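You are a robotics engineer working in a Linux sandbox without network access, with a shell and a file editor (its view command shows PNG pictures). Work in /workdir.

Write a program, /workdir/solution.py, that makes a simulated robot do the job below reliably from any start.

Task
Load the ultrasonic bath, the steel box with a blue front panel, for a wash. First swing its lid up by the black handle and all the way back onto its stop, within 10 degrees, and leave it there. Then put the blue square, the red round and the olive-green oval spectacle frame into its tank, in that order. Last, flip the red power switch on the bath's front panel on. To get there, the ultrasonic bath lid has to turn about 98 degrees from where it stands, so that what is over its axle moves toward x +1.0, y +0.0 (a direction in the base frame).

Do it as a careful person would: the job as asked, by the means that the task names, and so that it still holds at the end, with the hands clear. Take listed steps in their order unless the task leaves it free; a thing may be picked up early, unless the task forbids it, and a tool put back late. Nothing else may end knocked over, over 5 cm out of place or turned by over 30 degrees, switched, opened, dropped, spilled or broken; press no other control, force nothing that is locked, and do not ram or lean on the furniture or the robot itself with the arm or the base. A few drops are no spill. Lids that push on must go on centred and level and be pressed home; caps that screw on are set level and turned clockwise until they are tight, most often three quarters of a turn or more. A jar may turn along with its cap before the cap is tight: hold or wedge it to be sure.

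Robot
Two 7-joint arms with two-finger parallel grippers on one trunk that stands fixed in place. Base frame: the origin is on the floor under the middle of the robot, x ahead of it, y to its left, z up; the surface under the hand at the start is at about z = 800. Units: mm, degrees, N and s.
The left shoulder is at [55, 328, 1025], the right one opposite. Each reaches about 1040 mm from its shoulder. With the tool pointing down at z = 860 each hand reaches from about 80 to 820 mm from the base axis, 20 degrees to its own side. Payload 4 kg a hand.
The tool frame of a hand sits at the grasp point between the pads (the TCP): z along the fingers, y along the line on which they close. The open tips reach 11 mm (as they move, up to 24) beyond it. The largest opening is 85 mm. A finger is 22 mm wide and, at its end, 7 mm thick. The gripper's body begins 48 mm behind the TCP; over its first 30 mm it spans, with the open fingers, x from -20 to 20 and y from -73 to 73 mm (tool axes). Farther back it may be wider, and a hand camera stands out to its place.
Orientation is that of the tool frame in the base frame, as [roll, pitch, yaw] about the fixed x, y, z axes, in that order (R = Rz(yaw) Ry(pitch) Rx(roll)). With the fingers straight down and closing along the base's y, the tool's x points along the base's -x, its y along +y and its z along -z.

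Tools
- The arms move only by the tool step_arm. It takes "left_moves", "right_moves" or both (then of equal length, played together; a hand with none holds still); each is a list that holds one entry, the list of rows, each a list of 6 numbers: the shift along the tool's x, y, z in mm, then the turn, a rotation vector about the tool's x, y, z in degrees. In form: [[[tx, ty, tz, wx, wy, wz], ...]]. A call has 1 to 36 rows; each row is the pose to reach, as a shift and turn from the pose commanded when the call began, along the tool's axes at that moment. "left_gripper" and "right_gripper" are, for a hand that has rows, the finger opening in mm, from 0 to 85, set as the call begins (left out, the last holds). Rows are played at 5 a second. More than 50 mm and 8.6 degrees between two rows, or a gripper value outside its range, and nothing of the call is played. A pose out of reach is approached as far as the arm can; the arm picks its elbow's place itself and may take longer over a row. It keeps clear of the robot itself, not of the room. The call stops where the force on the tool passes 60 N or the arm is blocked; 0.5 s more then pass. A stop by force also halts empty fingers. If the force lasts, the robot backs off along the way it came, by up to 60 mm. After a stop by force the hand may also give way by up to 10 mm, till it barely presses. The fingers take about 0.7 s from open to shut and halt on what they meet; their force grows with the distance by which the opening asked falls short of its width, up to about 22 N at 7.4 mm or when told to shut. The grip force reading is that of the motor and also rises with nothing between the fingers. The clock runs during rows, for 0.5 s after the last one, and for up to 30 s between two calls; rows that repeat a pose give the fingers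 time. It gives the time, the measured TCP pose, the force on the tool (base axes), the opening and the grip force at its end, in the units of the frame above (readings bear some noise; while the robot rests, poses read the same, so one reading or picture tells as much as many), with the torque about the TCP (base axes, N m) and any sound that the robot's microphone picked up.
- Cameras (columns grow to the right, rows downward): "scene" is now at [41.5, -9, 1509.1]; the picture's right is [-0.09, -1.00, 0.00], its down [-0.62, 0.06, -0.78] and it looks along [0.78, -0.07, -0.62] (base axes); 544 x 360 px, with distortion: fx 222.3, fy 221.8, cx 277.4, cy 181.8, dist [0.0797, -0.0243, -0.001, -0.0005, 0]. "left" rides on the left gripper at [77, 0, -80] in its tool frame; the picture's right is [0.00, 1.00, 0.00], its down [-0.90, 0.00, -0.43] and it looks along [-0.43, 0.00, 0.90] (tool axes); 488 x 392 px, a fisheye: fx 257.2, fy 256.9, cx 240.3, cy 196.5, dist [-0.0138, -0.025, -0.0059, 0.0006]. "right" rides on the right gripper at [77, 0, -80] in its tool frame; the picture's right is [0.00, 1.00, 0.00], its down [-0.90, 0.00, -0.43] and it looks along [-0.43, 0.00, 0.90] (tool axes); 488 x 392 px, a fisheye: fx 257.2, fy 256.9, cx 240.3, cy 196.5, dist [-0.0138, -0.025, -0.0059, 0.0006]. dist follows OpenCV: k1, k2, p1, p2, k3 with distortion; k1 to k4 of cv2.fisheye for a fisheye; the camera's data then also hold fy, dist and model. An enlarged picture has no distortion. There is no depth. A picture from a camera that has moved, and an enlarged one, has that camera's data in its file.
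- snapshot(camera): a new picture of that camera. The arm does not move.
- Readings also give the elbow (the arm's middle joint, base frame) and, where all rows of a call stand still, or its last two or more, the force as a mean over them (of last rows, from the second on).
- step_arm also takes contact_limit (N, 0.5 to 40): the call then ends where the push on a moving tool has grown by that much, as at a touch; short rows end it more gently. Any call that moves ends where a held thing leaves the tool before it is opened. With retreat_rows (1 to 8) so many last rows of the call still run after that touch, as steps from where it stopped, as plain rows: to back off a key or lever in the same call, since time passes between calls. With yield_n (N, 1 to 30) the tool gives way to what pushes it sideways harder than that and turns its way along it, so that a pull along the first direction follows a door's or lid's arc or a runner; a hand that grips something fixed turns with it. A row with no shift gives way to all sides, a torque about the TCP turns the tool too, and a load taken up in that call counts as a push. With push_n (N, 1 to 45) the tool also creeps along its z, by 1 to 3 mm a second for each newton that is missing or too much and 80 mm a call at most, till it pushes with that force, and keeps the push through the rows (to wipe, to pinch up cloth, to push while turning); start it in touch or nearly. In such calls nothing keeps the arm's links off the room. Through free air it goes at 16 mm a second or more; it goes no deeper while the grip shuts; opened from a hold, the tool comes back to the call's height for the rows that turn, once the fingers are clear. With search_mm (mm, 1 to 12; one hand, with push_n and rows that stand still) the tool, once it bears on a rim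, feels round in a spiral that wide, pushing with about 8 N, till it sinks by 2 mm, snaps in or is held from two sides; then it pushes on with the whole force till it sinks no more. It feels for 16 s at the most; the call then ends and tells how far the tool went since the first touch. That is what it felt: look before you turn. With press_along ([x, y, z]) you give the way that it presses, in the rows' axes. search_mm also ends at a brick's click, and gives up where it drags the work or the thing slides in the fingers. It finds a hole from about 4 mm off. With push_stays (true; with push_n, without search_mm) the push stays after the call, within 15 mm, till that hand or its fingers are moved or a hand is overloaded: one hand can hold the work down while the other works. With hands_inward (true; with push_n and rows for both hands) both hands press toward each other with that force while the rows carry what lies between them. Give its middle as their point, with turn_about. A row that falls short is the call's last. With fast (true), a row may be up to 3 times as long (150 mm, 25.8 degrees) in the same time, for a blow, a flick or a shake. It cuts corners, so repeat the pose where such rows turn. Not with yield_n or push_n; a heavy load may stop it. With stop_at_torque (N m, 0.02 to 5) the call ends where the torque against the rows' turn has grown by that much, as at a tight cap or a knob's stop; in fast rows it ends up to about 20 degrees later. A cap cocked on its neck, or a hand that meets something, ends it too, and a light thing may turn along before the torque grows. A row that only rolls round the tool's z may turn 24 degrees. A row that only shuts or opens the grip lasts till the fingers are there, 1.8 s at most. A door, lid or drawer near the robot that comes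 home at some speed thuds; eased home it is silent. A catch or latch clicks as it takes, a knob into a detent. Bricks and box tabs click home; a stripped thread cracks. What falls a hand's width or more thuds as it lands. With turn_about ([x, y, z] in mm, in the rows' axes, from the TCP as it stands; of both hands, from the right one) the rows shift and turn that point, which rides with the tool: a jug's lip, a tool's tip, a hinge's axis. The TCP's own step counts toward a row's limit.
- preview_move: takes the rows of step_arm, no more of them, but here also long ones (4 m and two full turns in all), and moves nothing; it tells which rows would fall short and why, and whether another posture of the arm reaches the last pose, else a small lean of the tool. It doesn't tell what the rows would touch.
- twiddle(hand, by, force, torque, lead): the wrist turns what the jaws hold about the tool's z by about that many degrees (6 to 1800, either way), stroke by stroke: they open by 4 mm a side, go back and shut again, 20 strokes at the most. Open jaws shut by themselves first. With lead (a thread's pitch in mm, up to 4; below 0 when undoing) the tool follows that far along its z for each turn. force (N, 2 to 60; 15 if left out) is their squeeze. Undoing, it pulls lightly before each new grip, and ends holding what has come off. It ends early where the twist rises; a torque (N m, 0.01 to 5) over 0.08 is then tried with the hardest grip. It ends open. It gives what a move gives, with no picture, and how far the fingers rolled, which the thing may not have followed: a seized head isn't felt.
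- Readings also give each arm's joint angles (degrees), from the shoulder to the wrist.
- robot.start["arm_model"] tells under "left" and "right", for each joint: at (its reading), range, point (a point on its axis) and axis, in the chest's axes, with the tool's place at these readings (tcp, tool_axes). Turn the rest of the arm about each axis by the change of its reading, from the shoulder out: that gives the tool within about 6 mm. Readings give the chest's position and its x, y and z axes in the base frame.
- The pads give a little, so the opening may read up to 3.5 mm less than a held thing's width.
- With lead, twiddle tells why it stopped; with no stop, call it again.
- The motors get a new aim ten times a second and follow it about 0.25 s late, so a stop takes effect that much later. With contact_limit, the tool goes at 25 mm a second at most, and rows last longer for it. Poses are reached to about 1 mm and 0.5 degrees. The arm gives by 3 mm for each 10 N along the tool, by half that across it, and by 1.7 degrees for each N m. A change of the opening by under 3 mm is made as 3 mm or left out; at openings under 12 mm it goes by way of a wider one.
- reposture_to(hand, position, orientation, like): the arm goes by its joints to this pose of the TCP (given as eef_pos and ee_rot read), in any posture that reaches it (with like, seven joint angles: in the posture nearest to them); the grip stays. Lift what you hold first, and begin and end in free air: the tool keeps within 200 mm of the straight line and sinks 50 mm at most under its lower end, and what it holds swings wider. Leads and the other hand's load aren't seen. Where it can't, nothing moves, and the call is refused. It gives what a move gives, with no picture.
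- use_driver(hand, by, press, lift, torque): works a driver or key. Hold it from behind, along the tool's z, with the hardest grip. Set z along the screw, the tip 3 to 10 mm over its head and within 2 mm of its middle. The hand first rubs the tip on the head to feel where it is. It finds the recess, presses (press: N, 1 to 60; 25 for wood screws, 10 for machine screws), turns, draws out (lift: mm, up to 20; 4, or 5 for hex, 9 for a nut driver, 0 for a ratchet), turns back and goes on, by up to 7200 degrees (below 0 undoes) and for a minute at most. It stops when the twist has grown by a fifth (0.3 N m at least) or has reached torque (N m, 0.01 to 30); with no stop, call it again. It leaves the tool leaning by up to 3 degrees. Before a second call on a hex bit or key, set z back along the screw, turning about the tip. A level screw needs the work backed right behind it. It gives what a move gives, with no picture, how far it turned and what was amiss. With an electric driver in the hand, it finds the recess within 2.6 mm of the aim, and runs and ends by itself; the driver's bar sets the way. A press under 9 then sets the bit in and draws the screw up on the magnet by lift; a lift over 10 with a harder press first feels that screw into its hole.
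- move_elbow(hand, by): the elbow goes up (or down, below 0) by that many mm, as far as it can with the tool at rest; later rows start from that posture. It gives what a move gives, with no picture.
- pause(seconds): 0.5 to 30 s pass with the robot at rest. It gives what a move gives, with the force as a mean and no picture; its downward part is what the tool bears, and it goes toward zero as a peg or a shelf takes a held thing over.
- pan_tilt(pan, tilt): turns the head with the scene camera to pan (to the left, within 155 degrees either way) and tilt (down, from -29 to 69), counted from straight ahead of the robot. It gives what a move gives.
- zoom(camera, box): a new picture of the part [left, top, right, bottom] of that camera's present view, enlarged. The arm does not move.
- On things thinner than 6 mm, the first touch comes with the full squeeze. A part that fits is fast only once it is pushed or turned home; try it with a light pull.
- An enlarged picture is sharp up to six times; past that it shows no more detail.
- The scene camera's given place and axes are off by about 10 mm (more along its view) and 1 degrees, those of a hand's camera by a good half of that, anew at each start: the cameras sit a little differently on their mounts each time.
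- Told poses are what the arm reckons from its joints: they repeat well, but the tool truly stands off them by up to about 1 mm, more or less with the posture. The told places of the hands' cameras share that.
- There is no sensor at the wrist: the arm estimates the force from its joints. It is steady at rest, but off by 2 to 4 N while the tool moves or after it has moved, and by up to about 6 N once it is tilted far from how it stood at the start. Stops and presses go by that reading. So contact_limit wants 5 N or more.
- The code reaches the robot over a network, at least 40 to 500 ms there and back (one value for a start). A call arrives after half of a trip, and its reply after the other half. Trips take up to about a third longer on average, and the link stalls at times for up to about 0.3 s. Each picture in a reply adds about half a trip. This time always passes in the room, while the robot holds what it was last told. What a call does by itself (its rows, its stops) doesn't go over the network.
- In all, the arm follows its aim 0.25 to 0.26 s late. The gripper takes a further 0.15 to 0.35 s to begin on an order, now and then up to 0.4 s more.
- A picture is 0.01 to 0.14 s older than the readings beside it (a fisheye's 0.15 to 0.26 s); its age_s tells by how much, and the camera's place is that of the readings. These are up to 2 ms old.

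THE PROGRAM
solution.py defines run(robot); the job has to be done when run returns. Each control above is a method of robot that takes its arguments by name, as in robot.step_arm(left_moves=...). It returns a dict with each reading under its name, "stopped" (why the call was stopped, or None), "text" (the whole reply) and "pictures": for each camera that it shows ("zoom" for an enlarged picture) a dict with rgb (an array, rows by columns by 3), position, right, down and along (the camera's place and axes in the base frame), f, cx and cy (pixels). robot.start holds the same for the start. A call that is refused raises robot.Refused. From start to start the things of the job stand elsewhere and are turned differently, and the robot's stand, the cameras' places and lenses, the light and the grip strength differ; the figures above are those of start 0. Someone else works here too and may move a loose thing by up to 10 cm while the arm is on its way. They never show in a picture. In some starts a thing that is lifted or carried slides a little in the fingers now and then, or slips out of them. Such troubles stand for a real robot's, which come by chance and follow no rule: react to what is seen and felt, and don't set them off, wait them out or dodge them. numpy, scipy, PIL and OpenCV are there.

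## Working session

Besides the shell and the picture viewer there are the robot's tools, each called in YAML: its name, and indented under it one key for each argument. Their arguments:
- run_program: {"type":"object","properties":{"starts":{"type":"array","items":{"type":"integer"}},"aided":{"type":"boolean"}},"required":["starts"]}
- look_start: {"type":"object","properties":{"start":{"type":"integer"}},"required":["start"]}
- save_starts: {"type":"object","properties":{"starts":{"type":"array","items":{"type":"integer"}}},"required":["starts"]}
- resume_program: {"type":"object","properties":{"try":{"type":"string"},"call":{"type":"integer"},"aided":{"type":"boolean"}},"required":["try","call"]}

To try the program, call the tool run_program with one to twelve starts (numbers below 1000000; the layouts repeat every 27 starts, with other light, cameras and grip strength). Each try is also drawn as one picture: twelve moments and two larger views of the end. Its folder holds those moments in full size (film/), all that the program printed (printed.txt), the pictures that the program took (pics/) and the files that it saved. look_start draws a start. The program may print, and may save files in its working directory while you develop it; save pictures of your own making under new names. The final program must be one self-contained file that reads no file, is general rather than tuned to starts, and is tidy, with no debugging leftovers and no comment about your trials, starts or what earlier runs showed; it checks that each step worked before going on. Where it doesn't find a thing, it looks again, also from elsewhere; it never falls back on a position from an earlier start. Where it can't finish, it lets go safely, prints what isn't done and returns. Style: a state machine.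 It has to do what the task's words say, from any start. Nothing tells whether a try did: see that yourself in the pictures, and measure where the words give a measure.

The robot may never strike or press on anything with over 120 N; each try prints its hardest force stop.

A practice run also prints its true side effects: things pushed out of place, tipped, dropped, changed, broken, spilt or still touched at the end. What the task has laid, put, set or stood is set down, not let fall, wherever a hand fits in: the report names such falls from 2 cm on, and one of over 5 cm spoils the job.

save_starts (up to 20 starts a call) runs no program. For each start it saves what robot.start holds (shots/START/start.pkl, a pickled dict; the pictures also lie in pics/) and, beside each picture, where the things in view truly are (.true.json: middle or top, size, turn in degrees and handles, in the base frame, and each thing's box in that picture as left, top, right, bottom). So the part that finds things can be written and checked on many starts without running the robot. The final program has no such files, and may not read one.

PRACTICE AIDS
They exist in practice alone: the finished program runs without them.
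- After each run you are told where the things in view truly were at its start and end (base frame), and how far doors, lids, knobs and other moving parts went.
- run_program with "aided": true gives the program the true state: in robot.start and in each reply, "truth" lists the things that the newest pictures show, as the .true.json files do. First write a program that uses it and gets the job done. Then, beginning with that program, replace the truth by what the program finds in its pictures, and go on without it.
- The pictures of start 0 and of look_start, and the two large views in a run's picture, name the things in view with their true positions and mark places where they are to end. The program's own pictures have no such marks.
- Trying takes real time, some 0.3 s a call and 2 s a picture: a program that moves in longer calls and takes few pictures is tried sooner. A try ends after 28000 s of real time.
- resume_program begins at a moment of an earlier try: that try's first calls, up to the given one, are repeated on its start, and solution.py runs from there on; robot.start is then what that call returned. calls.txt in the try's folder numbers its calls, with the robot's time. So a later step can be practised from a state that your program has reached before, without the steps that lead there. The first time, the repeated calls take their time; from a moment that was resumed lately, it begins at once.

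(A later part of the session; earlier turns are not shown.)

```bash
cd /workdir && cat dev/job_aided.py dev/data.py
```

```text
FRAMES = [Spectacles("square", 43, 5), Spectacles("round", 47, 2), Spectacles("oval", 40, 2.7)]
import pickle
np.set_printoptions(precision=1,suppress=True,linewidth=200)
class Spy:
    def __init__(s,r): s.r=r;s.start=r.start;s.Refused=r.Refused;s.truth={};s.log=open('log.txt','w');s.n=0;s.note(r.start);s.views=[]
    def note(s,d):
        for t in d.get('truth') or []: s.truth[t['name']]=t
    def __getattr__(s,k):
        def f(**a):
            d=getattr(s.r,k)(**a);s.note(d);s.n+=1
            side='left' if 'left_moves' in a or a.get('hand')=='left' else 'right'
            extra=[l for l in d['text'].split('\n') if not l.startswith(('left_','right_','t:','chest','head')) and 'joints allow' not in l]
            if 't' in d: print(s.n,k,side,d['t'],d[side+'_eef_pos'],'F',d[side+'_force'],'w',d[side+'_grip_width'],'q',np.round(d[side+'_joint angles']),extra,file=s.log,flush=True)
            else: print(s.n,k,extra,file=s.log,flush=True)
            return d
        return f
    def say(s,*a): print('#',*a,file=s.log,flush=True)

def run(robot):
    robot=Spy(robot);say=robot.say
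    keep=[]
    def K(tag,v):
        keep.append((tag,dict(rgb=v.rgb.astype(np.uint8),at=v.camera.at,axes=v.camera.axes,focal=v.focal,centre=v.centre,model=v.model,dist=v.dist),dict(robot.truth)));return v
    try: job(robot,say,K)
    except Trouble as e: print('TROUBLE',e)
    pickle.dump(keep,open('views.pkl','wb'))

def job(robot,say,K):
    rd=dict(robot.start)
    L,R=arms=[Arm(robot,s,rd) for s in('left','right')]
    for a in arms:
        a.calibrate(robot.start['pictures'][a.side]);a.repose(a.rest_pose());a.parked=True
    robot.pan_tilt(pan=0,tilt=48)
    scene=K('scene',View(robot.snapshot(camera='scene')['pictures']['scene']))
    bath=find_bath(scene)
    def lid_pose(bath,angle,pitch):
        d=bath.axes@spin(pitch*Y)
        return Pose(on_lid(bath,HANDLE,angle),tool_axes(d[:,0],d[:,2])).advanced(-13)
    arm=R
    arm.travel(lid_pose(bath,0,55).advanced(-95),grip=32)
    bath=fit_bath(K('handle',arm.look()),bath)
    say('handle err',bath.world(HANDLE)-robot.truth['ultrasonic bath lid']['handles'][0],'%.2f'%azimuth(bath.axes[:,0]))
    top=next(a for a in range(80,60,-1) if max(arm.stretch(lid_pose(bath,a,a-22).advanced(-d)) for d in(0,32))<REACH);pitch=top-22
    g=lid_pose(bath,0,pitch)
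    arm.go(g.advanced(-35));arm.move(g,contact_limit=10)
    before=arm.pose.at
    arm.set_grip(0);say('shift',arm.pose.at-before)
    arm.move(*[lid_pose(bath,a,pitch) for a in np.linspace(0,top,22)[1:]],step=30)
    arm.set_grip(17);arm.go(arm.pose.advanced(-32))
    say('lid',robot.truth['ultrasonic bath lid']['now'])
    yaw=arm.bearing(on_lid(bath,HANDLE,LID_STOP))
    def push(angle,pitch):
        axes=hand_axes(-(90-pitch)*(spin(yaw*Z)@Y),yaw)
        return Pose(on_lid(bath,HANDLE,angle)+8*axes[:,0],axes).advanced(-tip_reach(0)-BAR_RADIUS)
    pitch=next(p for p in range(48,20,-1) if arm.stretch(push(LID_STOP+1.5,p))<REACH+4)
    arm.go(push(top,pitch).advanced(-70),grip=0);K('lid1',arm.look())
    arm.go(push(top,pitch).advanced(-12))
    r=arm.move(*[push(a,pitch) for a in np.linspace(top,LID_STOP+1.5,7)],contact_limit=10)
    arm.go(push(LID_STOP,pitch).advanced(-70));K('lid2',arm.look())
    print('top',top,'pitch',pitch,bool(r))
    arm.go(arm.pose.shifted([-150,0,0]));arm.park()
    K('scene2',View(robot.snapshot(camera='scene')['pictures']['scene']))
    others=np.zeros((0,3))
    def true(m):
        t=robot.truth[m.name+' spectacle frame'];return Pose(np.array(t['centre']),spin((t['yaw']+90)*Z)),t
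    for m,slot in zip(FRAMES,(-72,0,72)):
        pose,t=true(m);first=pose.at
        u=scene.project(pose.at)
        K('zoom '+m.name,View(robot.zoom(camera='scene',box=[float(x) for x in(u[0]-80,u[1]-53,u[0]+80,u[1]+53)])['pictures']['zoom']))
        for attempt in range(3):
            pose,t=true(m)
            g=next(grasps(m,pose));T=plan_transfer(arms,bath,m,pose,g,slot,others);arm=T.arm
            for a in arms:
                if a is not arm:a.park()
            say('plan',m.name,arm.side,lean_and_heading(T.pick.axes),lean_and_heading(T.place.axes),bath.local(T.place.at),T.width)
            over=arm.within_reach(Pose(g.point+175*Z,T.pick.axes))
            c=T.pick.axes[:,1]*[1,1,0];c=c*np.sign(c@(arm.shoulder-g.point))
            arm.travel(arm.within_reach(Pose(over.at+110*c,T.pick.axes)),grip=T.opening);K('side '+m.name,arm.look())
            arm.go(over);K('over '+m.name,arm.look())
            arm.go(T.pick.advanced(-APPROACH));K('hover '+m.name,arm.look())
            if np.linalg.norm(true(m)[0].at-pose.at)<4:break
            print('moved',m.name,pose.at,true(m)[1]);arm.go(over)
        r=arm.move(T.pick,contact_limit=7)
        w=arm.set_grip(0)
        r1=arm.move(arm.pose.advanced(-APPROACH));K('held '+m.name,arm.look());say(true(m)[1])
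        try:
            arm.travel(T.place.advanced(-APPROACH))
        except Trouble as e:
            print('lost',m.name,e,true(m)[1]);K('lost',arm.look());arm.park();K('scene',View(robot.snapshot(camera='scene')['pictures']['scene']));print(true(m)[1]);continue
        K('held2 '+m.name,arm.look());say(true(m)[1])
        r2=arm.move(T.place.advanced(4),contact_limit=6);w2=arm.opening
        dz=arm.pose.at-T.place.at
        arm.set_grip(w2+12)
        arm.go(arm.pose.advanced(-APPROACH),arm.within_reach(Pose(np.array([*T.place.at[:2],TRAVEL_Z]),T.place.axes)))
        K('tank '+m.name,arm.look())
        others=np.concatenate([others,T.place.world(T.held)])
        t=true(m)[1]
        print(m.name,arm.side,w,w2,r,r1,bool(r2),dz[2].round(),t['tilt'])
    L.park();arm=R
    d=bath.axes@spin(50*Y);ax=tool_axes(d[:,0],d[:,2])
    touch=Pose(bath.world(ROCKER_TOP)-7*ax[:,1],ax).advanced(-tip_reach(0))
    arm.travel(touch.shifted(-60*bath.axes[:,0]+40*Z),grip=0);K('sw1',arm.look())
    arm.go(touch.shifted(-12*bath.axes[:,0]))
    r=arm.move(touch.shifted(9*bath.axes[:,0]),contact_limit=15)
    arm.go(touch.shifted(-12*bath.axes[:,0]),touch.shifted(-60*bath.axes[:,0]+40*Z));K('sw2',arm.look())
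    
    arm.park();K('scene3',View(robot.snapshot(camera='scene')['pictures']['scene']))
import pickle,glob,sys,numpy as np,cv2
from PIL import Image,ImageDraw
np.set_printoptions(precision=2,suppress=True,linewidth=200)
def source(*n):
    g={}
    exec('\n'.join(open(f).read() for k in n for f in sorted(glob.glob('/workdir/src/%s*'%k))),g);return g
def views(run,g):
    out={}
    for tag,p,truth in pickle.load(open(run+'/views.pkl','rb')):
        v=g['View'](dict(rgb=p['rgb'],f=p['focal'][0],fy=p['focal'][1],cx=p['centre'][0],cy=p['centre'][1],model=p['model'],dist=p['dist']),g['Pose'](p['at'],p['axes']))
        v.truth=truth;out[tag]=v
    return out
RUNS=['/workdir/runs/009_start0']+['/workdir/runs/010_start%d'%i for i in range(1,8)]+['/workdir/runs/011_start%d'%i for i in range(8,18)]
def true_pose(v,name,g):
    t=v.truth[name+' spectacle frame'];return g['Pose'](np.array(t['centre']),g['spin']((t['yaw']+90)*g['Z']))
def crop(v,pts,size=(480,400),margin=25,img=None,draw=True,col=(255,255,0)):
    uv=v.project(pts);lo=uv.min(0)-margin;hi=uv.max(0)+margin
    s=min(size[0]/(hi[0]-lo[0]),size[1]/(hi[1]-lo[1]));c=(lo+hi)/2
    M=np.array([[s,0,size[0]/2-s*c[0]],[0,s,size[1]/2-s*c[1]]])
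    im=v.rgb if img is None else (np.dstack([img]*3)*255 if img.ndim==2 else img)
    im=cv2.warpAffine(np.clip(im,0,255).astype(np.uint8),M,size,flags=cv2.INTER_CUBIC)
    if draw:
        for p in uv@M[:,:2].T+M[:,2]: cv2.circle(im,(int(round(p[0])),int(round(p[1]))),1,col,-1)
    return im
def sheet(ims,cols,f,labels=None):
    h=max(i.shape[0] for i in ims);w=max(i.shape[1] for i in ims)
    W=Image.new('RGB',(w*cols,h*((len(ims)+cols-1)//cols)))
    for k,i in enumerate(ims):
        if i.ndim==2:i=np.dstack([i]*3)*255
        W.paste(Image.fromarray(np.clip(i,0,255).astype(np.uint8)),((k%cols)*w,(k//cols)*h))
        if labels:ImageDraw.Draw(W).text(((k%cols)*w+3,(k//cols)*h+3),labels[k],fill=(255,0,255))
    W.save(f)
def hide_fingers(v,tag,g):
    k=tag.split()[0]
    o={'side':48,'over':48,'hover':48,'held':24,'held2':24,'tank':36}.get(k)
    if o is None:return
    M=g['NOMINAL_MOUNT'];ax=v.camera.axes@M.axes.T;T=g['Pose'](v.camera.at-ax@M.at,ax)
    for b in g['finger_blocks'](o+1): v.hide(T.world(b))
SHORT=lambda m:m.name.split()[1]
def err(p,t,g):
    return np.r_[t.local(p.at),g['spin_of'](t.axes.T@p.axes)]
def show(v,m,pose,size=(250,330),img=None):
    return crop(v,pose.world(m.points),size,12,img=img)
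```

```bash
cd /workdir && for f in t2 t3 t4 t5 t6 t7 t8 t9 t_plan; do echo "--- $f"; cat dev/$f.py; done; ls runs runs/011_start12 runs/011_start12/pics | head -120; cat summ.py
```

```text
--- t2
from data import *
g=source(10,20,30);F=[g['Spectacles']("square", 43, 5), g['Spectacles']("round", 47, 2), g['Spectacles']("oval", 40, 2.7)]
S=420
def plot(im,a,b,col):
    x=((a+1.2)/3.0*S).astype(int);y=((1.4-b)/2.8*S).astype(int);k=(x>=0)&(x<S)&(y>=0)&(y<S);im[y[k],x[k]]=col[k] if np.ndim(col)>1 else col
def base():
    im=np.full((S,S,3),255,np.uint8)
    for t in np.arange(-1,1.9,.5):
        x=int((t+1.2)/3*S);y=int((1.4-t)/2.8*S);im[:,x]=200 if t else 0
        if 0<=y<S: im[y]=200 if t else 0
    return im
ims={k:base() for k in('hover','side','tank','held2')};bg=base();bg2=base()
for r in RUNS:
    V=views(r,g)
    for m,col in zip(F,((0,0,255),(255,0,0),(110,130,0))):
        for k in ims:
            v=V.get(k+' '+m.name)
            if v is None: continue
            P=true_pose(v,m.name,g).world(m.front[m.front[:,2]>8]);P=P[:len(P)//2] if k=='held2' else P
            uv=v.project(P);a,b=v.colour();plot(ims[k],g['sample'](a,uv),g['sample'](b,uv),col)
    v=V['side oval'];a,b=v.colour();k=v.rgb.max(2)>45;k&=np.random.rand(*k.shape)<.05;plot(bg,a[k],b[k],v.rgb[k])
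    v=V['zoom square'];a,b=v.colour();k=v.rgb.max(2)>45;k&=np.random.rand(*k.shape)<.05;plot(bg2,a[k],b[k],v.rgb[k])
sheet(list(ims.values())+[bg,bg2],3,'/workdir/pics/m1.png',list(ims)+['bg','zoom'])
--- t3
from data import *
g=source(10,20,30);F=[g['Spectacles']("square", 43, 5), g['Spectacles']("round", 47, 2), g['Spectacles']("oval", 40, 2.7)]
ramp,blur=g['ramp'],g['blur']
def blue(r,b): return ramp(b+0.5*np.minimum(r,0)-0.6*np.maximum(r-0.1,0),0.08,0.22)
def red(r,b): return ramp(r-np.maximum(-1.7*b,3*b),0.12,0.4)
def olive(r,b):
    steep=np.hypot(*np.gradient(blur(r,0.8)))
    return ramp(np.abs(r-0.03+0.3*(b+0.3)),0.3,0.15)*ramp(b,-0.09,-0.19)*ramp(b,-0.7,-0.55)*ramp(steep,0.2,0.1)
def mask(v,f,scale):
    m=f(*v.colour())*ramp(v.rgb.max(2),22,40)
    k=int(16*scale)|1
    return cv2.morphologyEx(m,cv2.MORPH_TOPHAT,cv2.getStructuringElement(cv2.MORPH_ELLIPSE,(k,k)))
ims=[];lab=[]
for r in [RUNS[int(i)] for i in sys.argv[1:]]:
    V=views(r,g)
    for tag in('zoom square','side square','hover oval','tank oval'):
        v=V[tag];P=true_pose(v,'round' if 'oval' not in tag else 'oval',g)
        s=v.scale(P.at);pts=P.at+g['lattice']((-110,110),(-110,110),(0,))*(1 if tag!='hover oval' else .6)
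        if tag=='tank oval':pts=pts+[0,-70,0]
        M=np.dstack([mask(v,red,s),mask(v,olive,s),mask(v,blue,s)])*255
        ims+=[crop(v,pts,(250,250),0,draw=False),crop(v,pts,(250,250),0,img=M,draw=False)];lab+=[r[-7:]+tag,'%.2f'%s]
sheet(ims,8,'/workdir/pics/m2.png',lab)
--- t4
from data import *
import time
from multiprocessing import Pool
g=source(10,20,30);F=g['FRAMES']
import os
g['T1'],g['T2']=eval(os.environ.get('T','4,2'))
def one(r):
    cv2.setNumThreads(1)
    V=views(r,g);out=[]
    for t,v in V.items():hide_fingers(v,t,g)
    for m in F:
        n=SHORT(m)
        if 'over '+n not in V:continue
        t=true_pose(V['over '+n],n,g);mid=np.array([*t.at[:2]+np.random.uniform(-60,60,2),802])
        for name,vs in(('zoom',[V['zoom square']]),('hand',[V['side '+n],V['over '+n]])):
            t0=time.process_time();q,p=g['search_frame'](m,vs,mid,150)
            out.append((name,n,r[-7:],q,err(p,t,g) if p else np.zeros(6),time.process_time()-t0))
    return out
if __name__=='__main__':
    R=sum(Pool(4).map(one,RUNS),[])
    for name in('zoom','hand'):
        for m in F:
            S=[x for x in R if x[0]==name and x[1]==SHORT(m)];E=np.array([x[4] for x in S])
            print(name,m.name,'q min %.2f med %.2f'%(min(x[3] for x in S),np.median([x[3] for x in S])),'med',np.median(E,0),'maxdev',np.abs(E-np.median(E,0)).max(0),'t %.1f'%max(x[5] for x in S))
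            for x in S:
                if np.abs(x[4][3:]).max()>12:print('   ',x)
--- t5
from data import *
from multiprocessing import Pool
g=source(10,20,30);F=g['FRAMES']
def one(r):
    cv2.setNumThreads(1)
    V=views(r,g);out=[];fp=[]
    for t,v in V.items():hide_fingers(v,t,g)
    for m in F:
        n=SHORT(m)
        if 'over '+n not in V:continue
        t=true_pose(V['over '+n],n,g);mid=np.array([*t.at[:2],802]);vs=[V['side '+n],V['over '+n]]
        q,p=g['search_frame'](m,vs,mid,150)
        out.append((q,r[-7:]+n,[show(v,m,p,(200,300),img) for v in vs for img in(None,m.mask(v,p.at))]))
        for tag in ('zoom oval','over oval','side oval','scene3','sw1','tank oval','handle'):
            if n=='oval' and 'oval' in tag and tag!='tank oval':continue
            q,p=g['search_frame'](m,[V[tag]],mid,400)
            if p:fp.append((q,r[-7:]+n+tag,[show(V[tag],m,p,(200,300),img) for img in(None,m.mask(V[tag],p.at))]))
    return out,fp
if __name__=='__main__':
    A=Pool(2).map(one,RUNS);R=sorted(sum([a[0] for a in A],[]),key=lambda x:x[0]);P=sorted([x for x in sum([a[1] for a in A],[]) if 'tank' not in x[1]],key=lambda x:-x[0])
    print([round(float(x[0]),2) for x in R]);print([(round(float(x[0]),2),x[1]) for x in P[:14]])
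    S=R[:5]+P[:5]
    sheet(sum([x[2] for x in S],[]),10,'/workdir/pics/m2.png',sum([['%.2f %s'%x[:2]]*len(x[2]) for x in S],[]))
--- t6
from data import *
g=source(10,20,30);F=g['FRAMES'];sample=g['sample']
rows=[]
for r in RUNS:
    V=views(r,g)
    for tag in('zoom square','over oval','hover oval'):
        v=V[tag];a,b=v.colour();br=v.rgb.max(2)
        gr=(a<-0.3)&(b<-0.05)&(b>-0.5)&(br>70);o=(a>0.35)&(b<-0.4)&(br>120)
        w=(np.hypot(a,b)<0.25)&(br>150)
        m=F[2];P=true_pose(V['over oval'],'oval',g)
        if 'zoom' in tag:P,_=g['search_frame'](m,[v],np.array([*P.at[:2],802]),60)
        uv=v.project(P.world(m.points[:50][m.points[:50,2]>8]))
        med=lambda k:[np.median(a[k]),np.median(b[k])] if k.sum()>30 else [np.nan]*2
        rows.append(med(gr)+med(o)+med(w)+[np.median(sample(a,uv)),np.median(sample(b,uv)),np.median(br[gr])])
R=np.array(rows)
print(R[[3*k+j for k in(2,7,9,14) for j in range(3)]])
for j in range(3):
    S=R[j::3];print(j,'mean',np.nanmean(S,0),'\n  sd',np.nanstd(S,0),'olive-green sd',np.nanstd(S[:,6:8]-S[:,:2],0),'olive-white',np.nanstd(S[:,6:8]-S[:,4:6],0),'olive-mid',np.nanstd(S[:,6:8]-(S[:,:2]+S[:,2:4])/2,0),'white-green',np.nanstd(S[:,4:6]-S[:,:2],0))
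--- t7
from data import *
g=source(10,20,30);lattice=g['lattice']
ims=[]
for r in (RUNS[0],RUNS[3],RUNS[14]):
    V=views(r,g);c=V['scene'].truth['ultrasonic bath lid']['centre'];bath=g['bath_pose']([c[0]+2,c[1],800,0])
    for tag in('scene2','scene3'): ims.append(crop(V[tag],bath.world(lattice([-136],(-170,170),(0,100))),(440,300),3,draw=False))
    for tag in('sw1','sw2'):
        v=V[tag];im=crop(v,bath.world(np.array([-136,135,46])+lattice((0,-9),(-10,10),(-14,14))),(440,300),30);ims.append(im)
sheet(ims,4,'/workdir/pics/m2.png')
print(V['sw1'].truth['ultrasonic bath power switch'],V['sw2'].truth['ultrasonic bath power switch'],sep='\n')
--- t8
from data import *
g=source(10,20,30);F=g['FRAMES'];Z=g['Z'];Pose=g['Pose']
for r in RUNS:
    V=views(r,g);c=V['scene'].truth['ultrasonic bath lid']['centre'];tb=g['bath_pose']([c[0]+2,c[1],800,0])
    bath=g['fit_bath'](V['handle'],g['find_bath'](V['scene']))
    a=[(g['lid_angle'](V[t],bath),V[t].truth['ultrasonic bath lid']['now']) for t in('handle','lid1','lid2')]
    no=[g['lid_angle'](V[t],bath) for t in('tank oval','sw1','over oval')]
    k=[g['reds_on_panel'](V[t],bath,np.array([-142,135,46]),(30,30)) for t in('sw1','sw2')]
    d=[len(g['reds_on_panel'](V[t],g['find_bath'](V['scene']),np.array([-137,-20,55]),(55,30))) for t in('scene2','scene3')]
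    print(r[-7:],np.array([x-y if x is not None else np.nan for x,y in a]),no,[len(x) for x in k],tb.local(bath.world(k[0].mean(0))),tb.local(bath.world(k[1].mean(0))),d)
--- t9
from data import *
g=source(10,20,30);F=g['FRAMES'];Z=g['Z'];Pose=g['Pose']
res={};ims=[]
for r in RUNS:
    V=views(r,g);v=V['tank oval'];hide_fingers(v,'tank',g);c=np.array(v.truth['ultrasonic tank']['centre']);g['narrowed'](v,g['bath_pose']([c[0],c[1],800,0]),c)
    c=np.array(v.truth['ultrasonic tank']['centre']);c[2]=894
    for m in F:
        t=true_pose(v,SHORT(m),g)
        if t.at[2]<890:continue
        q,p=g['search_frame'](m,[v],c,170)
        res.setdefault(SHORT(m),[]).append([q,*(p.at-t.at),g['wrap'](2*(g['azimuth'](p.axes[:,1])-g['azimuth'](t.axes[:,1])))/2,p.axes[2,2]] if p else [0]*6)
        if np.linalg.norm(p.at-t.at)>12:ims+=[crop(v,np.r_[t.world(m.points),p.world(m.points)],(500,400),45,img=i) for i in(None,m.mask(v,c))]
    v=V['tank square'] if 'tank square' in V else None
    if v:
        hide_fingers(v,'tank',g);c=np.array(v.truth['ultrasonic tank']['centre']);g['narrowed'](v,g['bath_pose']([c[0],c[1],800,0]),c)
        res.setdefault('absent',[]).append([g['search_frame'](m,[v],c,170)[0] for m in F[1:]])
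for k in res:print(k,'min',np.min(res[k],0),'med',np.median(res[k],0),'max',np.max(res[k],0))
if ims:sheet(ims[:4],2,'/workdir/pics/m2.png')
print(len(ims))
--- t_plan
from data import *
import time,json
g=source(10,20,30,40,50);F=g['FRAMES'];Z=g['Z'];Pose=g['Pose'];spin=g['spin']
class R:pass
rng=np.random.default_rng(0);bad=0;n=0;T=[]
for s in range(27):
    r=R();r.start=pickle.load(open('/workdir/shots/%d/start.pkl'%s,'rb'));rd=dict(r.start)
    arms=[g['Arm'](r,k,rd) for k in('left','right')]
    t={}
    for f in glob.glob('/workdir/shots/%d/pics/*.true.json'%s):
        d=json.load(open(f));d=d if isinstance(d,list) else next(v for v in d.values() if isinstance(v,list))
        for x in d:t[x['name']]=x
    c=t['ultrasonic bath lid']['centre'];bath=g['bath_pose']([c[0]+2,c[1],800,0]);others=np.zeros((0,3));out=[]
    for m,slot in zip(F,g['SLOTS']):
        p=Pose(np.array(t[SHORT(m)+' spectacle frame']['centre']),np.eye(3))
        if len(sys.argv)>1:
            while 1:
                q=Pose(p.at+[*rng.uniform(-90,90,2),0],spin(rng.uniform(0,360)*Z)@spin(rng.choice([0,90,156,-80])*g['Y']));q=q.shifted((801-m.foot(q))*Z)
                if g['bath_clearance'](bath,q.world(m.points))>10:break
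            p=q
        t0=time.process_time();P=None
        for gr in g['grasps'](m,p,others):
            P=g['plan_transfer'](arms,bath,p.world(m.points),gr,slot,others)
            if P:break
        T.append(time.process_time()-t0);n+=1
        if not P:bad+=1;print(s,m.name,'NO PLAN',bath.local(p.at),p.axes[:,1],p.axes[2]);continue
        others=np.r_[others,P.place.world(P.pick.local(p.world(m.points)))]
        a,b=g['lean_and_heading'](P.pick.axes),g['lean_and_heading'](P.place.axes)
        out.append('%s %2.0f/%4.0f>%2.0f/%4.0f'%(P.arm.side[0],np.linalg.norm(a[0]),a[1],np.linalg.norm(b[0]),b[1]))
    if len(sys.argv)==1:print(s,' | '.join(out))
print(bad,n,np.max(T),np.median(T))
runs:
003_start0
004_start0
005_start0
006_start1
006_start10
006_start5
007_start0
008_start0
009_start0
010_start1
010_start2
010_start3
010_start4
010_start5
010_start6
010_start7
010_start8
011_start10
011_start11
011_start12
011_start13
011_start14
011_start15
011_start16
011_start17
011_start8
011_start9

runs/011_start12:
calls.txt
film
film.png
log.txt
pics
printed.txt
solution.py
views.pkl

runs/011_start12/pics:
000_left.json
000_left.png
000_right.json
000_right.png
000_scene.json
000_scene.png
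006_scene.json
006_scene.png
010_right.json
010_right.png
020_right.json
020_right.png
026_right.json
026_right.png
031_scene.json
031_scene.png
032_zoom.json
032_zoom.png
036_right.json
036_right.png
038_right.json
038_right.png
040_right.json
040_right.png
045_right.json
045_right.png
049_right.json
049_right.png
054_right.json
054_right.png
055_zoom.json
055_zoom.png
059_right.json
059_right.png
061_right.json
061_right.png
063_right.json
063_right.png
068_right.json
068_right.png
072_right.json
072_right.png
077_right.json
077_right.png
078_zoom.json
078_zoom.png
081_right.json
081_right.png
084_right.json
084_right.png
086_right.json
086_right.png
091_right.json
091_right.png
094_right.json
094_right.png
099_right.json
099_right.png
103_right.json
103_right.png
107_right.json
107_right.png
111_scene.json
111_scene.png
import json,glob,pickle,sys
for s in range(int(sys.argv[1]),int(sys.argv[2])):
    th={}
    for c in ['scene','left','right']:
        for t in json.load(open(f'shots/{s}/pics/000_{c}.true.json'))['things']:
            th[t['name']]=t
    d=pickle.load(open(f'shots/{s}/start.pkl','rb'))
    g=lambda n,k='centre': [int(x) for x in th[n][k]] if n in th else None
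    print(s,'lid',g('ultrasonic bath lid'),th['ultrasonic bath lid']['axis'],'sq',g('square spectacle frame'),th['square spectacle frame']['yaw'],'rd',g('round spectacle frame'),'ov',g('oval spectacle frame'),'jug',g('measuring jug'),'air',g('blow-off stand air button'),[n for n in th if not any(w in n for w in ['bath','frame','temple','jug','dish','air'])], d['left_eef_pos'], d['pictures']['scene']['f'])
```

View /workdir/runs/011_start12/film.png

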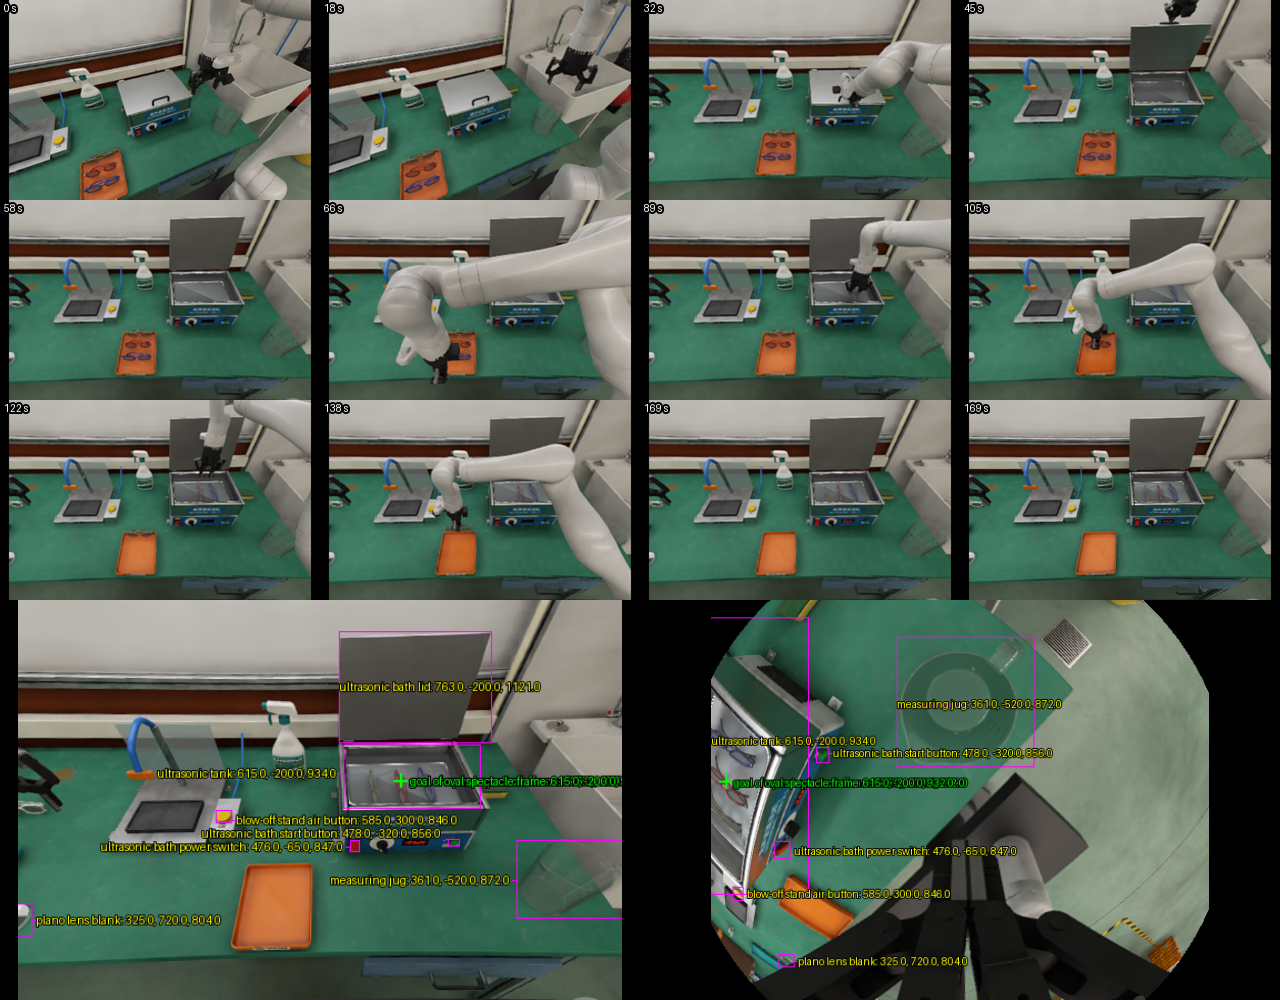

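```bash
cd /workdir && python summ.py 0 27 | cut -c1-260; cut -c1-260 runs/011_start12/log.txt | sed -n 1,75p
```

```text
0 lid [663, -100, 985] [0.0, 1.0, 0.0] sq [585, 230, 825] -90.0 rd [645, 230, 827] ov [706, 230, 824] jug [639, -420, 872] air [635, 400, 846] [] [373.7, 335.3, 1129.3] 222.3
1 lid [663, -150, 985] [0.0, 1.0, 0.0] sq [431, 219, 825] -90.0 rd [491, 219, 827] ov [552, 219, 824] jug [485, -431, 872] air [635, 350, 846] [] [373.8, 335.4, 1129.7] 200.4
2 lid [663, -200, 985] [0.0, 1.0, 0.0] sq [431, 209, 825] -90.0 rd [491, 209, 827] ov [551, 209, 824] jug [485, -441, 872] air [635, 300, 846] [] [373.5, 335.3, 1129.4] 217.1
3 lid [663, -50, 985] [0.0, 1.0, 0.0] sq [334, 280, 825] -90.0 rd [394, 280, 827] ov [455, 280, 824] jug [388, -370, 872] air [635, 450, 846] [] [373.0, 335.0, 1129.5] 255.1
4 lid [663, -250, 985] [0.0, 1.0, 0.0] sq [476, 80, 825] -90.0 rd [536, 80, 827] ov [597, 80, 824] jug [530, -570, 872] air [635, 250, 846] [] [373.2, 335.6, 1129.2] 210.4
5 lid [613, -200, 985] [0.0, 1.0, 0.0] sq [381, 229, 825] -90.0 rd [441, 229, 827] ov [501, 229, 824] jug [435, -422, 872] air [585, 300, 846] [] [373.3, 335.4, 1129.2] 255.8
6 lid [613, -100, 985] [0.0, 1.0, 0.0] sq [339, 230, 825] -90.0 rd [399, 230, 827] ov [460, 230, 824] jug [393, -420, 872] air [585, 400, 846] [] [373.7, 335.9, 1129.5] 238.1
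7 lid [663, -100, 985] [0.0, 1.0, 0.0] sq [431, 336, 825] -90.0 rd [491, 336, 827] ov [551, 336, 824] jug [485, -314, 873] air [635, 400, 846] [] [373.7, 335.4, 1129.5] 244.6
8 lid [613, -150, 985] [0.0, 1.0, 0.0] sq [546, 180, 825] -90.0 rd [606, 180, 827] ov [667, 180, 824] jug [600, -470, 872] air [585, 350, 846] [] [373.5, 335.5, 1129.4] 264.3
9 lid [663, -150, 985] [0.0, 1.0, 0.0] sq [546, 180, 825] -90.0 rd [606, 180, 827] ov [667, 180, 824] jug [600, -470, 872] air [635, 350, 846] [] [373.6, 335.4, 1129.5] 217.5
10 lid [613, -50, 985] [0.0, 1.0, 0.0] sq [545, 280, 825] -90.0 rd [605, 280, 827] ov [666, 280, 824] jug [599, -370, 872] air [585, 450, 846] [] [373.3, 335.4, 1128.8] 237.6
11 lid [663, -100, 985] [0.0, 1.0, 0.0] sq [476, 230, 825] -90.0 rd [536, 230, 827] ov [597, 230, 824] jug [530, -420, 872] air [635, 400, 846] [] [373.5, 335.0, 1128.7] 207.3
12 lid [613, -200, 985] [0.0, 1.0, 0.0] sq [307, 130, 825] -90.0 rd [367, 130, 827] ov [428, 130, 824] jug [361, -520, 872] air [585, 300, 846] [] [373.3, 335.7, 1129.1] 267.7
13 lid [613, -100, 985] [0.0, 1.0, 0.0] sq [337, 230, 825] -90.0 rd [397, 230, 827] ov [458, 230, 824] jug [391, -420, 872] air [585, 400, 846] [] [373.2, 334.7, 1128.8] 209.7
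14 lid [613, -150, 985] [0.0, 1.0, 0.0] sq [381, 281, 825] -90.0 rd [441, 281, 827] ov [501, 281, 824] jug [435, -370, 872] air [585, 350, 846] [] [373.5, 335.4, 1129.3] 200.1
15 lid [663, -200, 985] [0.0, 1.0, 0.0] sq [506, 130, 825] -90.0 rd [566, 130, 827] ov [627, 130, 824] jug [560, -520, 872] air [635, 300, 846] [] [373.8, 335.6, 1129.4] 265.3
16 lid [663, -100, 985] [0.0, 1.0, 0.0] sq [587, 230, 825] -90.0 rd [647, 230, 827] ov [708, 230, 824] jug [641, -420, 872] air [635, 400, 846] [] [373.1, 336.0, 1129.3] 258.3
17 lid [613, -100, 985] [0.0, 1.0, 0.0] sq [381, 188, 825] -90.0 rd [441, 188, 827] ov [502, 188, 824] jug [435, -463, 872] air [585, 400, 846] [] [373.4, 335.0, 1129.1] 256.3
18 lid [663, -150, 985] [0.0, 1.0, 0.0] sq [354, 180, 825] -90.0 rd [414, 180, 827] ov [475, 180, 824] jug [408, -470, 872] air [635, 350, 846] [] [373.3, 335.8, 1129.7] 211.1
19 lid [613, -150, 985] [0.0, 1.0, 0.0] sq [527, 180, 825] -90.0 rd [587, 180, 827] ov [648, 180, 824] jug [581, -470, 872] air [585, 350, 846] [] [373.9, 335.4, 1129.5] 235.9
20 lid [663, -200, 985] [0.0, 1.0, 0.0] sq [358, 130, 825] -90.0 rd [418, 130, 827] ov [479, 130, 824] jug [412, -520, 872] air [635, 300, 846] [] [373.5, 335.5, 1129.3] 229.0
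21 lid [663, -200, 985] [0.0, 1.0, 0.0] sq [507, 130, 825] -90.0 rd [567, 130, 827] ov [628, 130, 824] jug [561, -520, 872] air [635, 300, 846] [] [373.2, 335.3, 1129.2] 245.3
22 lid [613, -200, 985] [0.0, 1.0, 0.0] sq [381, 207, 825] -90.0 rd [441, 207, 827] ov [502, 207, 824] jug [435, -443, 872] air [585, 300, 846] [] [373.6, 335.8, 1129.5] 206.2
23 lid [663, -250, 985] [0.0, 1.0, 0.0] sq [431, 135, 825] -90.0 rd [491, 135, 827] ov [552, 135, 824] jug [485, -516, 872] air [635, 250, 846] [] [373.6, 335.4, 1129.4] 256.5
24 lid [663, -150, 985] [0.0, 1.0, 0.0] sq [395, 180, 825] -90.0 rd [455, 180, 827] ov [516, 180, 824] jug [449, -470, 872] air [635, 350, 846] [] [373.0, 335.4, 1129.1] 216.3
25 lid [613, -100, 985] [0.0, 1.0, 0.0] sq [453, 230, 825] -90.0 rd [513, 230, 827] ov [574, 230, 824] jug [507, -420, 872] air [585, 400, 846] [] [373.6, 335.3, 1129.4] 206.2
26 lid [613, -200, 985] [0.0, 1.0, 0.0] sq [469, 130, 825] -90.0 rd [529, 130, 827] ov [590, 130, 824] jug [523, -520, 872] air [585, 300, 846] [] [373.9, 335.3, 1129.4] 229.0
1 reposture_to left 7.9 [330.5, 469.6, 1139.7] F [0.0, 0.7, 1.9] w 85.1 q [-64.  -0. -36.  90.   0.  91. -22.] []
2 reposture_to right 17.6 [330.1, -469.9, 1140.1] F [0.3, -1.3, -0.8] w 85.1 q [-34.  -1.  -6.  91.  -0.  90. -22.] []
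3 pan_tilt right 19.0 [330.1, -469.8, 1140.2] F [0.3, -1.4, -1.0] w 85.1 q [-34.  -1.  -6.  91.  -0.  90. -22.] []
4 snapshot ['taken']
5 preview_move ['every row is in reach']
6 step_arm right 26.6 [427.9, -202.9, 1108.1] F [-0.3, -1.4, -1.8] w 32.0 q [ -4. -12. -29. 114.  12.  45.  59.] []
7 snapshot ['taken']
# handle err [ 1.1  0.8 -1. ] -0.28
8 step_arm right 28.3 [474.8, -199.4, 1059.1] F [-0.2, -1.5, -3.0] w 32.0 q [ -6.   0. -33. 113.  23.  41.  48.] []
9 step_arm right 30.4 [492.8, -199.2, 1030.8] F [0.8, -1.1, -2.5] w 32.0 q [ -4.   5. -32. 114.  30.  36.  42.] []
10 step_arm right 32.5 [492.3, -199.2, 1030.7] F [-2.2, -1.0, -2.5] w 9.6 q [ -4.   5. -32. 114.  30.  36.  42.] []
# shift [-0.5  0.  -0.1]
11 step_arm right 37.5 [729.8, -198.9, 1247.5] F [-1.6, 0.7, -2.1] w 9.9 q [  8.  38. -27.  26.  30.  89.  71.] []
12 step_arm right 39.6 [730.7, -200.8, 1248.0] F [0.3, -0.5, -1.9] w 17.3 q [  7.  37. -27.  28.  29.  87.  71.] []
13 step_arm right 40.7 [713.1, -199.7, 1275.3] F [0.0, -0.2, -1.1] w 17.3 q [  9.  36. -27.  23.  29.  92.  72.] []
# lid 80.4
14 step_arm right 43.8 [678.1, -211.5, 1315.8] F [0.7, -0.8, -2.3] w 0.0 q [  0.  20. -20.  48.  12.  71.  -7.] []
15 snapshot ['taken']
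16 step_arm right 45.3 [714.5, -203.0, 1271.9] F [2.0, -0.3, -1.9] w 0.0 q [  0.  24. -22.  51.  15.  65.  -8.] []
17 step_arm right 50.2 [800.6, -203.4, 1257.8] F [-0.5, -1.1, 0.6] w 0.0 q [  5.  39. -20.  27.  17.  73.  -4.] ["stopped in row 7 (right hand): the force on the tool changed by as much as was asked; the commanded pose now lies on the row's line, as far along 
18 step_arm right 51.4 [755.3, -210.7, 1304.5] F [-0.7, 0.4, -2.1] w 0.0 q [  4.  33. -20.  28.  16.  78.  -4.] []
19 snapshot ['taken']
20 step_arm right 54.2 [605.7, -211.0, 1304.6] F [1.4, 0.6, -1.7] w 0.0 q [ -4.   8. -22.  65.   8.  65.  -8.] []
21 preview_move ['every row is in reach']
22 step_arm right 57.9 [330.0, -469.7, 1139.7] F [-0.3, -0.9, -0.7] w 0.0 q [-28.  -1.  -0.  91.   0.  91. -22.] []
23 snapshot ['taken']
24 zoom ['3.45 times; it has an f, cx and cy of its own']
# plan square right (array([ 0., -0.,  0.]), np.float64(89.99999999999999)) (array([ 0., -0.,  0.]), np.float64(-0.2751974597501944)) [-10.  -69.7 139.4] 25.90721893491127
25 preview_move ['every row is in reach']
26 step_arm right 66.4 [202.8, 128.7, 1011.7] F [1.1, -0.4, -2.1] w 48.0 q [ 42.  34. -53.  80.  28.  80.  -5.] []
27 snapshot ['taken']
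28 step_arm right 68.8 [312.5, 131.0, 1008.9] F [-1.4, -0.9, -1.8] w 48.0 q [ 36.  40. -52.  70.  31.  84.   7.] []
29 snapshot ['taken']
30 step_arm right 70.7 [314.0, 130.1, 894.0] F [0.0, -2.3, -1.1] w 48.0 q [ 35.  47. -49.  82.  36.  68.   1.] []
31 snapshot ['taken']
32 step_arm right 74.3 [314.7, 130.2, 849.3] F [-0.5, -1.2, -2.8] w 48.0 q [ 36.  50. -46.  85.  38.  62.  -0.] []
33 step_arm right 76.4 [314.6, 130.2, 849.1] F [-0.6, -1.1, -2.8] w 24.0 q [ 36.  50. -47.  85.  38.  62.  -0.] []
34 step_arm right 77.8 [314.2, 130.2, 894.6] F [1.2, -0.1, -1.2] w 24.0 q [ 35.  46. -48.  82.  36.  68.   2.] []
35 snapshot ['taken']
# {'name': 'square spectacle frame', 'centre': [310.0, 130.0, 871.0], 'size': [137.0, 13.0, 43.0], 'yaw': -88.0, 'tilt': 1, 'foot_top_z': [849.0, 892.0]}
36 preview_move ['every row is in reach']
37 step_arm right 83.9 [605.6, -270.5, 982.2] F [0.5, -0.1, -0.9] w 22.1 q [ -9.  39. -31.  68.  19.  78. -20.] []
38 snapshot ['taken']
# {'name': 'square spectacle frame', 'centre': [618.0, -267.0, 958.0], 'size': [137.0, 13.0, 43.0], 'yaw': -174.0, 'tilt': 2, 'foot_top_z': [934.0, 982.0]}
39 step_arm right 87.2 [607.4, -268.9, 940.5] F [-0.6, -0.1, -0.8] w 22.4 q [ -9.  41. -30.  72.  20.  72. -21.] ["stopped in row 2 (right hand): the force on the tool changed by as much as was asked; the commanded pose now lies on the row's line, as far along
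40 step_arm right 89.2 [606.5, -269.1, 940.6] F [-0.8, 0.2, -1.6] w 34.9 q [ -9.  41. -30.  72.  20.  72. -21.] []
41 step_arm right 91.4 [605.2, -268.9, 1064.1] F [0.0, -0.9, -1.3] w 34.9 q [ -7.  37. -30.  56.  17.  91. -17.] []
42 snapshot ['taken']
43 zoom ['3.43 times; it has an f, cx and cy of its own']
# plan round right (array([ 0., -0.,  0.]), np.float64(89.99999999999999)) (array([ 0., -0.,  0.]), np.float64(-0.2751974597501944)) [-10.    2.3 141.3] 25.90721893491127
44 preview_move ['every row is in reach']
45 step_arm right 97.7 [263.9, 130.2, 1011.9] F [0.5, -1.0, -0.8] w 47.7 q [ 38.  38. -53.  74.  29.  82.   1.] []
46 snapshot ['taken']
47 step_arm right 100.1 [373.1, 130.5, 1012.8] F [0.5, -1.7, -2.2] w 47.7 q [ 34.  44. -50.  61.  32.  88.  14.] []
48 snapshot ['taken']
49 step_arm right 102.6 [374.2, 129.8, 896.1] F [0.2, -0.6, -2.1] w 47.7 q [ 32.  50. -48.  74.  36.  72.   9.] []
50 snapshot ['taken']
51 step_arm right 105.5 [373.3, 129.6, 850.9] F [1.1, -0.4, -0.3] w 47.7 q [ 32.  53. -47.  77.  39.  66.   7.] []
52 step_arm right 107.7 [373.2, 129.6, 850.7] F [1.0, -0.5, -0.3] w 23.7 q [ 32.  53. -47.  78.  39.  66.   7.] []
53 step_arm right 108.8 [373.5, 129.8, 895.5] F [0.0, -0.5, -1.0] w 23.7 q [ 32.  50. -48.  74.  37.  72.   9.] []
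54 snapshot ['taken']
# {'name': 'round spectacle frame', 'centre': [369.0, 131.0, 872.0], 'size': [137.0, 13.0, 47.0], 'yaw': -88.0, 'tilt': 1, 'foot_top_z': [849.0, 896.0]}
55 preview_move ['every row is in reach']
56 step_arm right 114.8 [605.5, -197.9, 985.9] F [-1.7, -1.6, -0.9] w 23.7 q [ -1.  40. -31.  64.  20.  80. -27.] []
57 snapshot ['taken']
# {'name': 'round spectacle frame', 'centre': [607.0, -194.0, 962.0], 'size': [137.0, 13.0, 47.0], 'yaw': -177.0, 'tilt': 1, 'foot_top_z': [938.0, 985.0]}
58 step_arm right 118.1 [605.7, -197.2, 940.9] F [1.4, -0.3, -0.7] w 23.7 q [ -2.  43. -31.  69.  22.  74. -29.] ["stopped in row 2 (right hand): the force on the tool changed by as much as was asked; the commanded pose now lies on the row's line, as far along
59 step_arm right 120.0 [605.8, -197.1, 941.0] F [1.5, -0.2, -1.0] w 36.5 q [ -2.  43. -31.  69.  22.  74. -29.] []
60 step_arm right 121.6 [606.0, -197.8, 1064.5] F [0.0, -1.7, -1.8] w 36.5 q [  1.  39. -31.  52.  19.  93. -25.] []
61 snapshot ['taken']
62 zoom ['3.41 times; it has an f, cx and cy of its own']
# plan oval right (array([ 0., -0.,  0.]), np.float64(89.99999999999999)) (array([ 0., -0.,  0.]), np.float64(-0.2751974597501944)) [-10.   74.3 137.9] 25.90721893491127
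63 preview_move ['every row is in reach']
64 step_arm right 127.5 [325.3, 131.0, 1009.8] F [-1.0, -0.5, -2.5] w 48.3 q [ 35.  41. -51.  68.  31.  85.   8.] []
65 snapshot ['taken']
```

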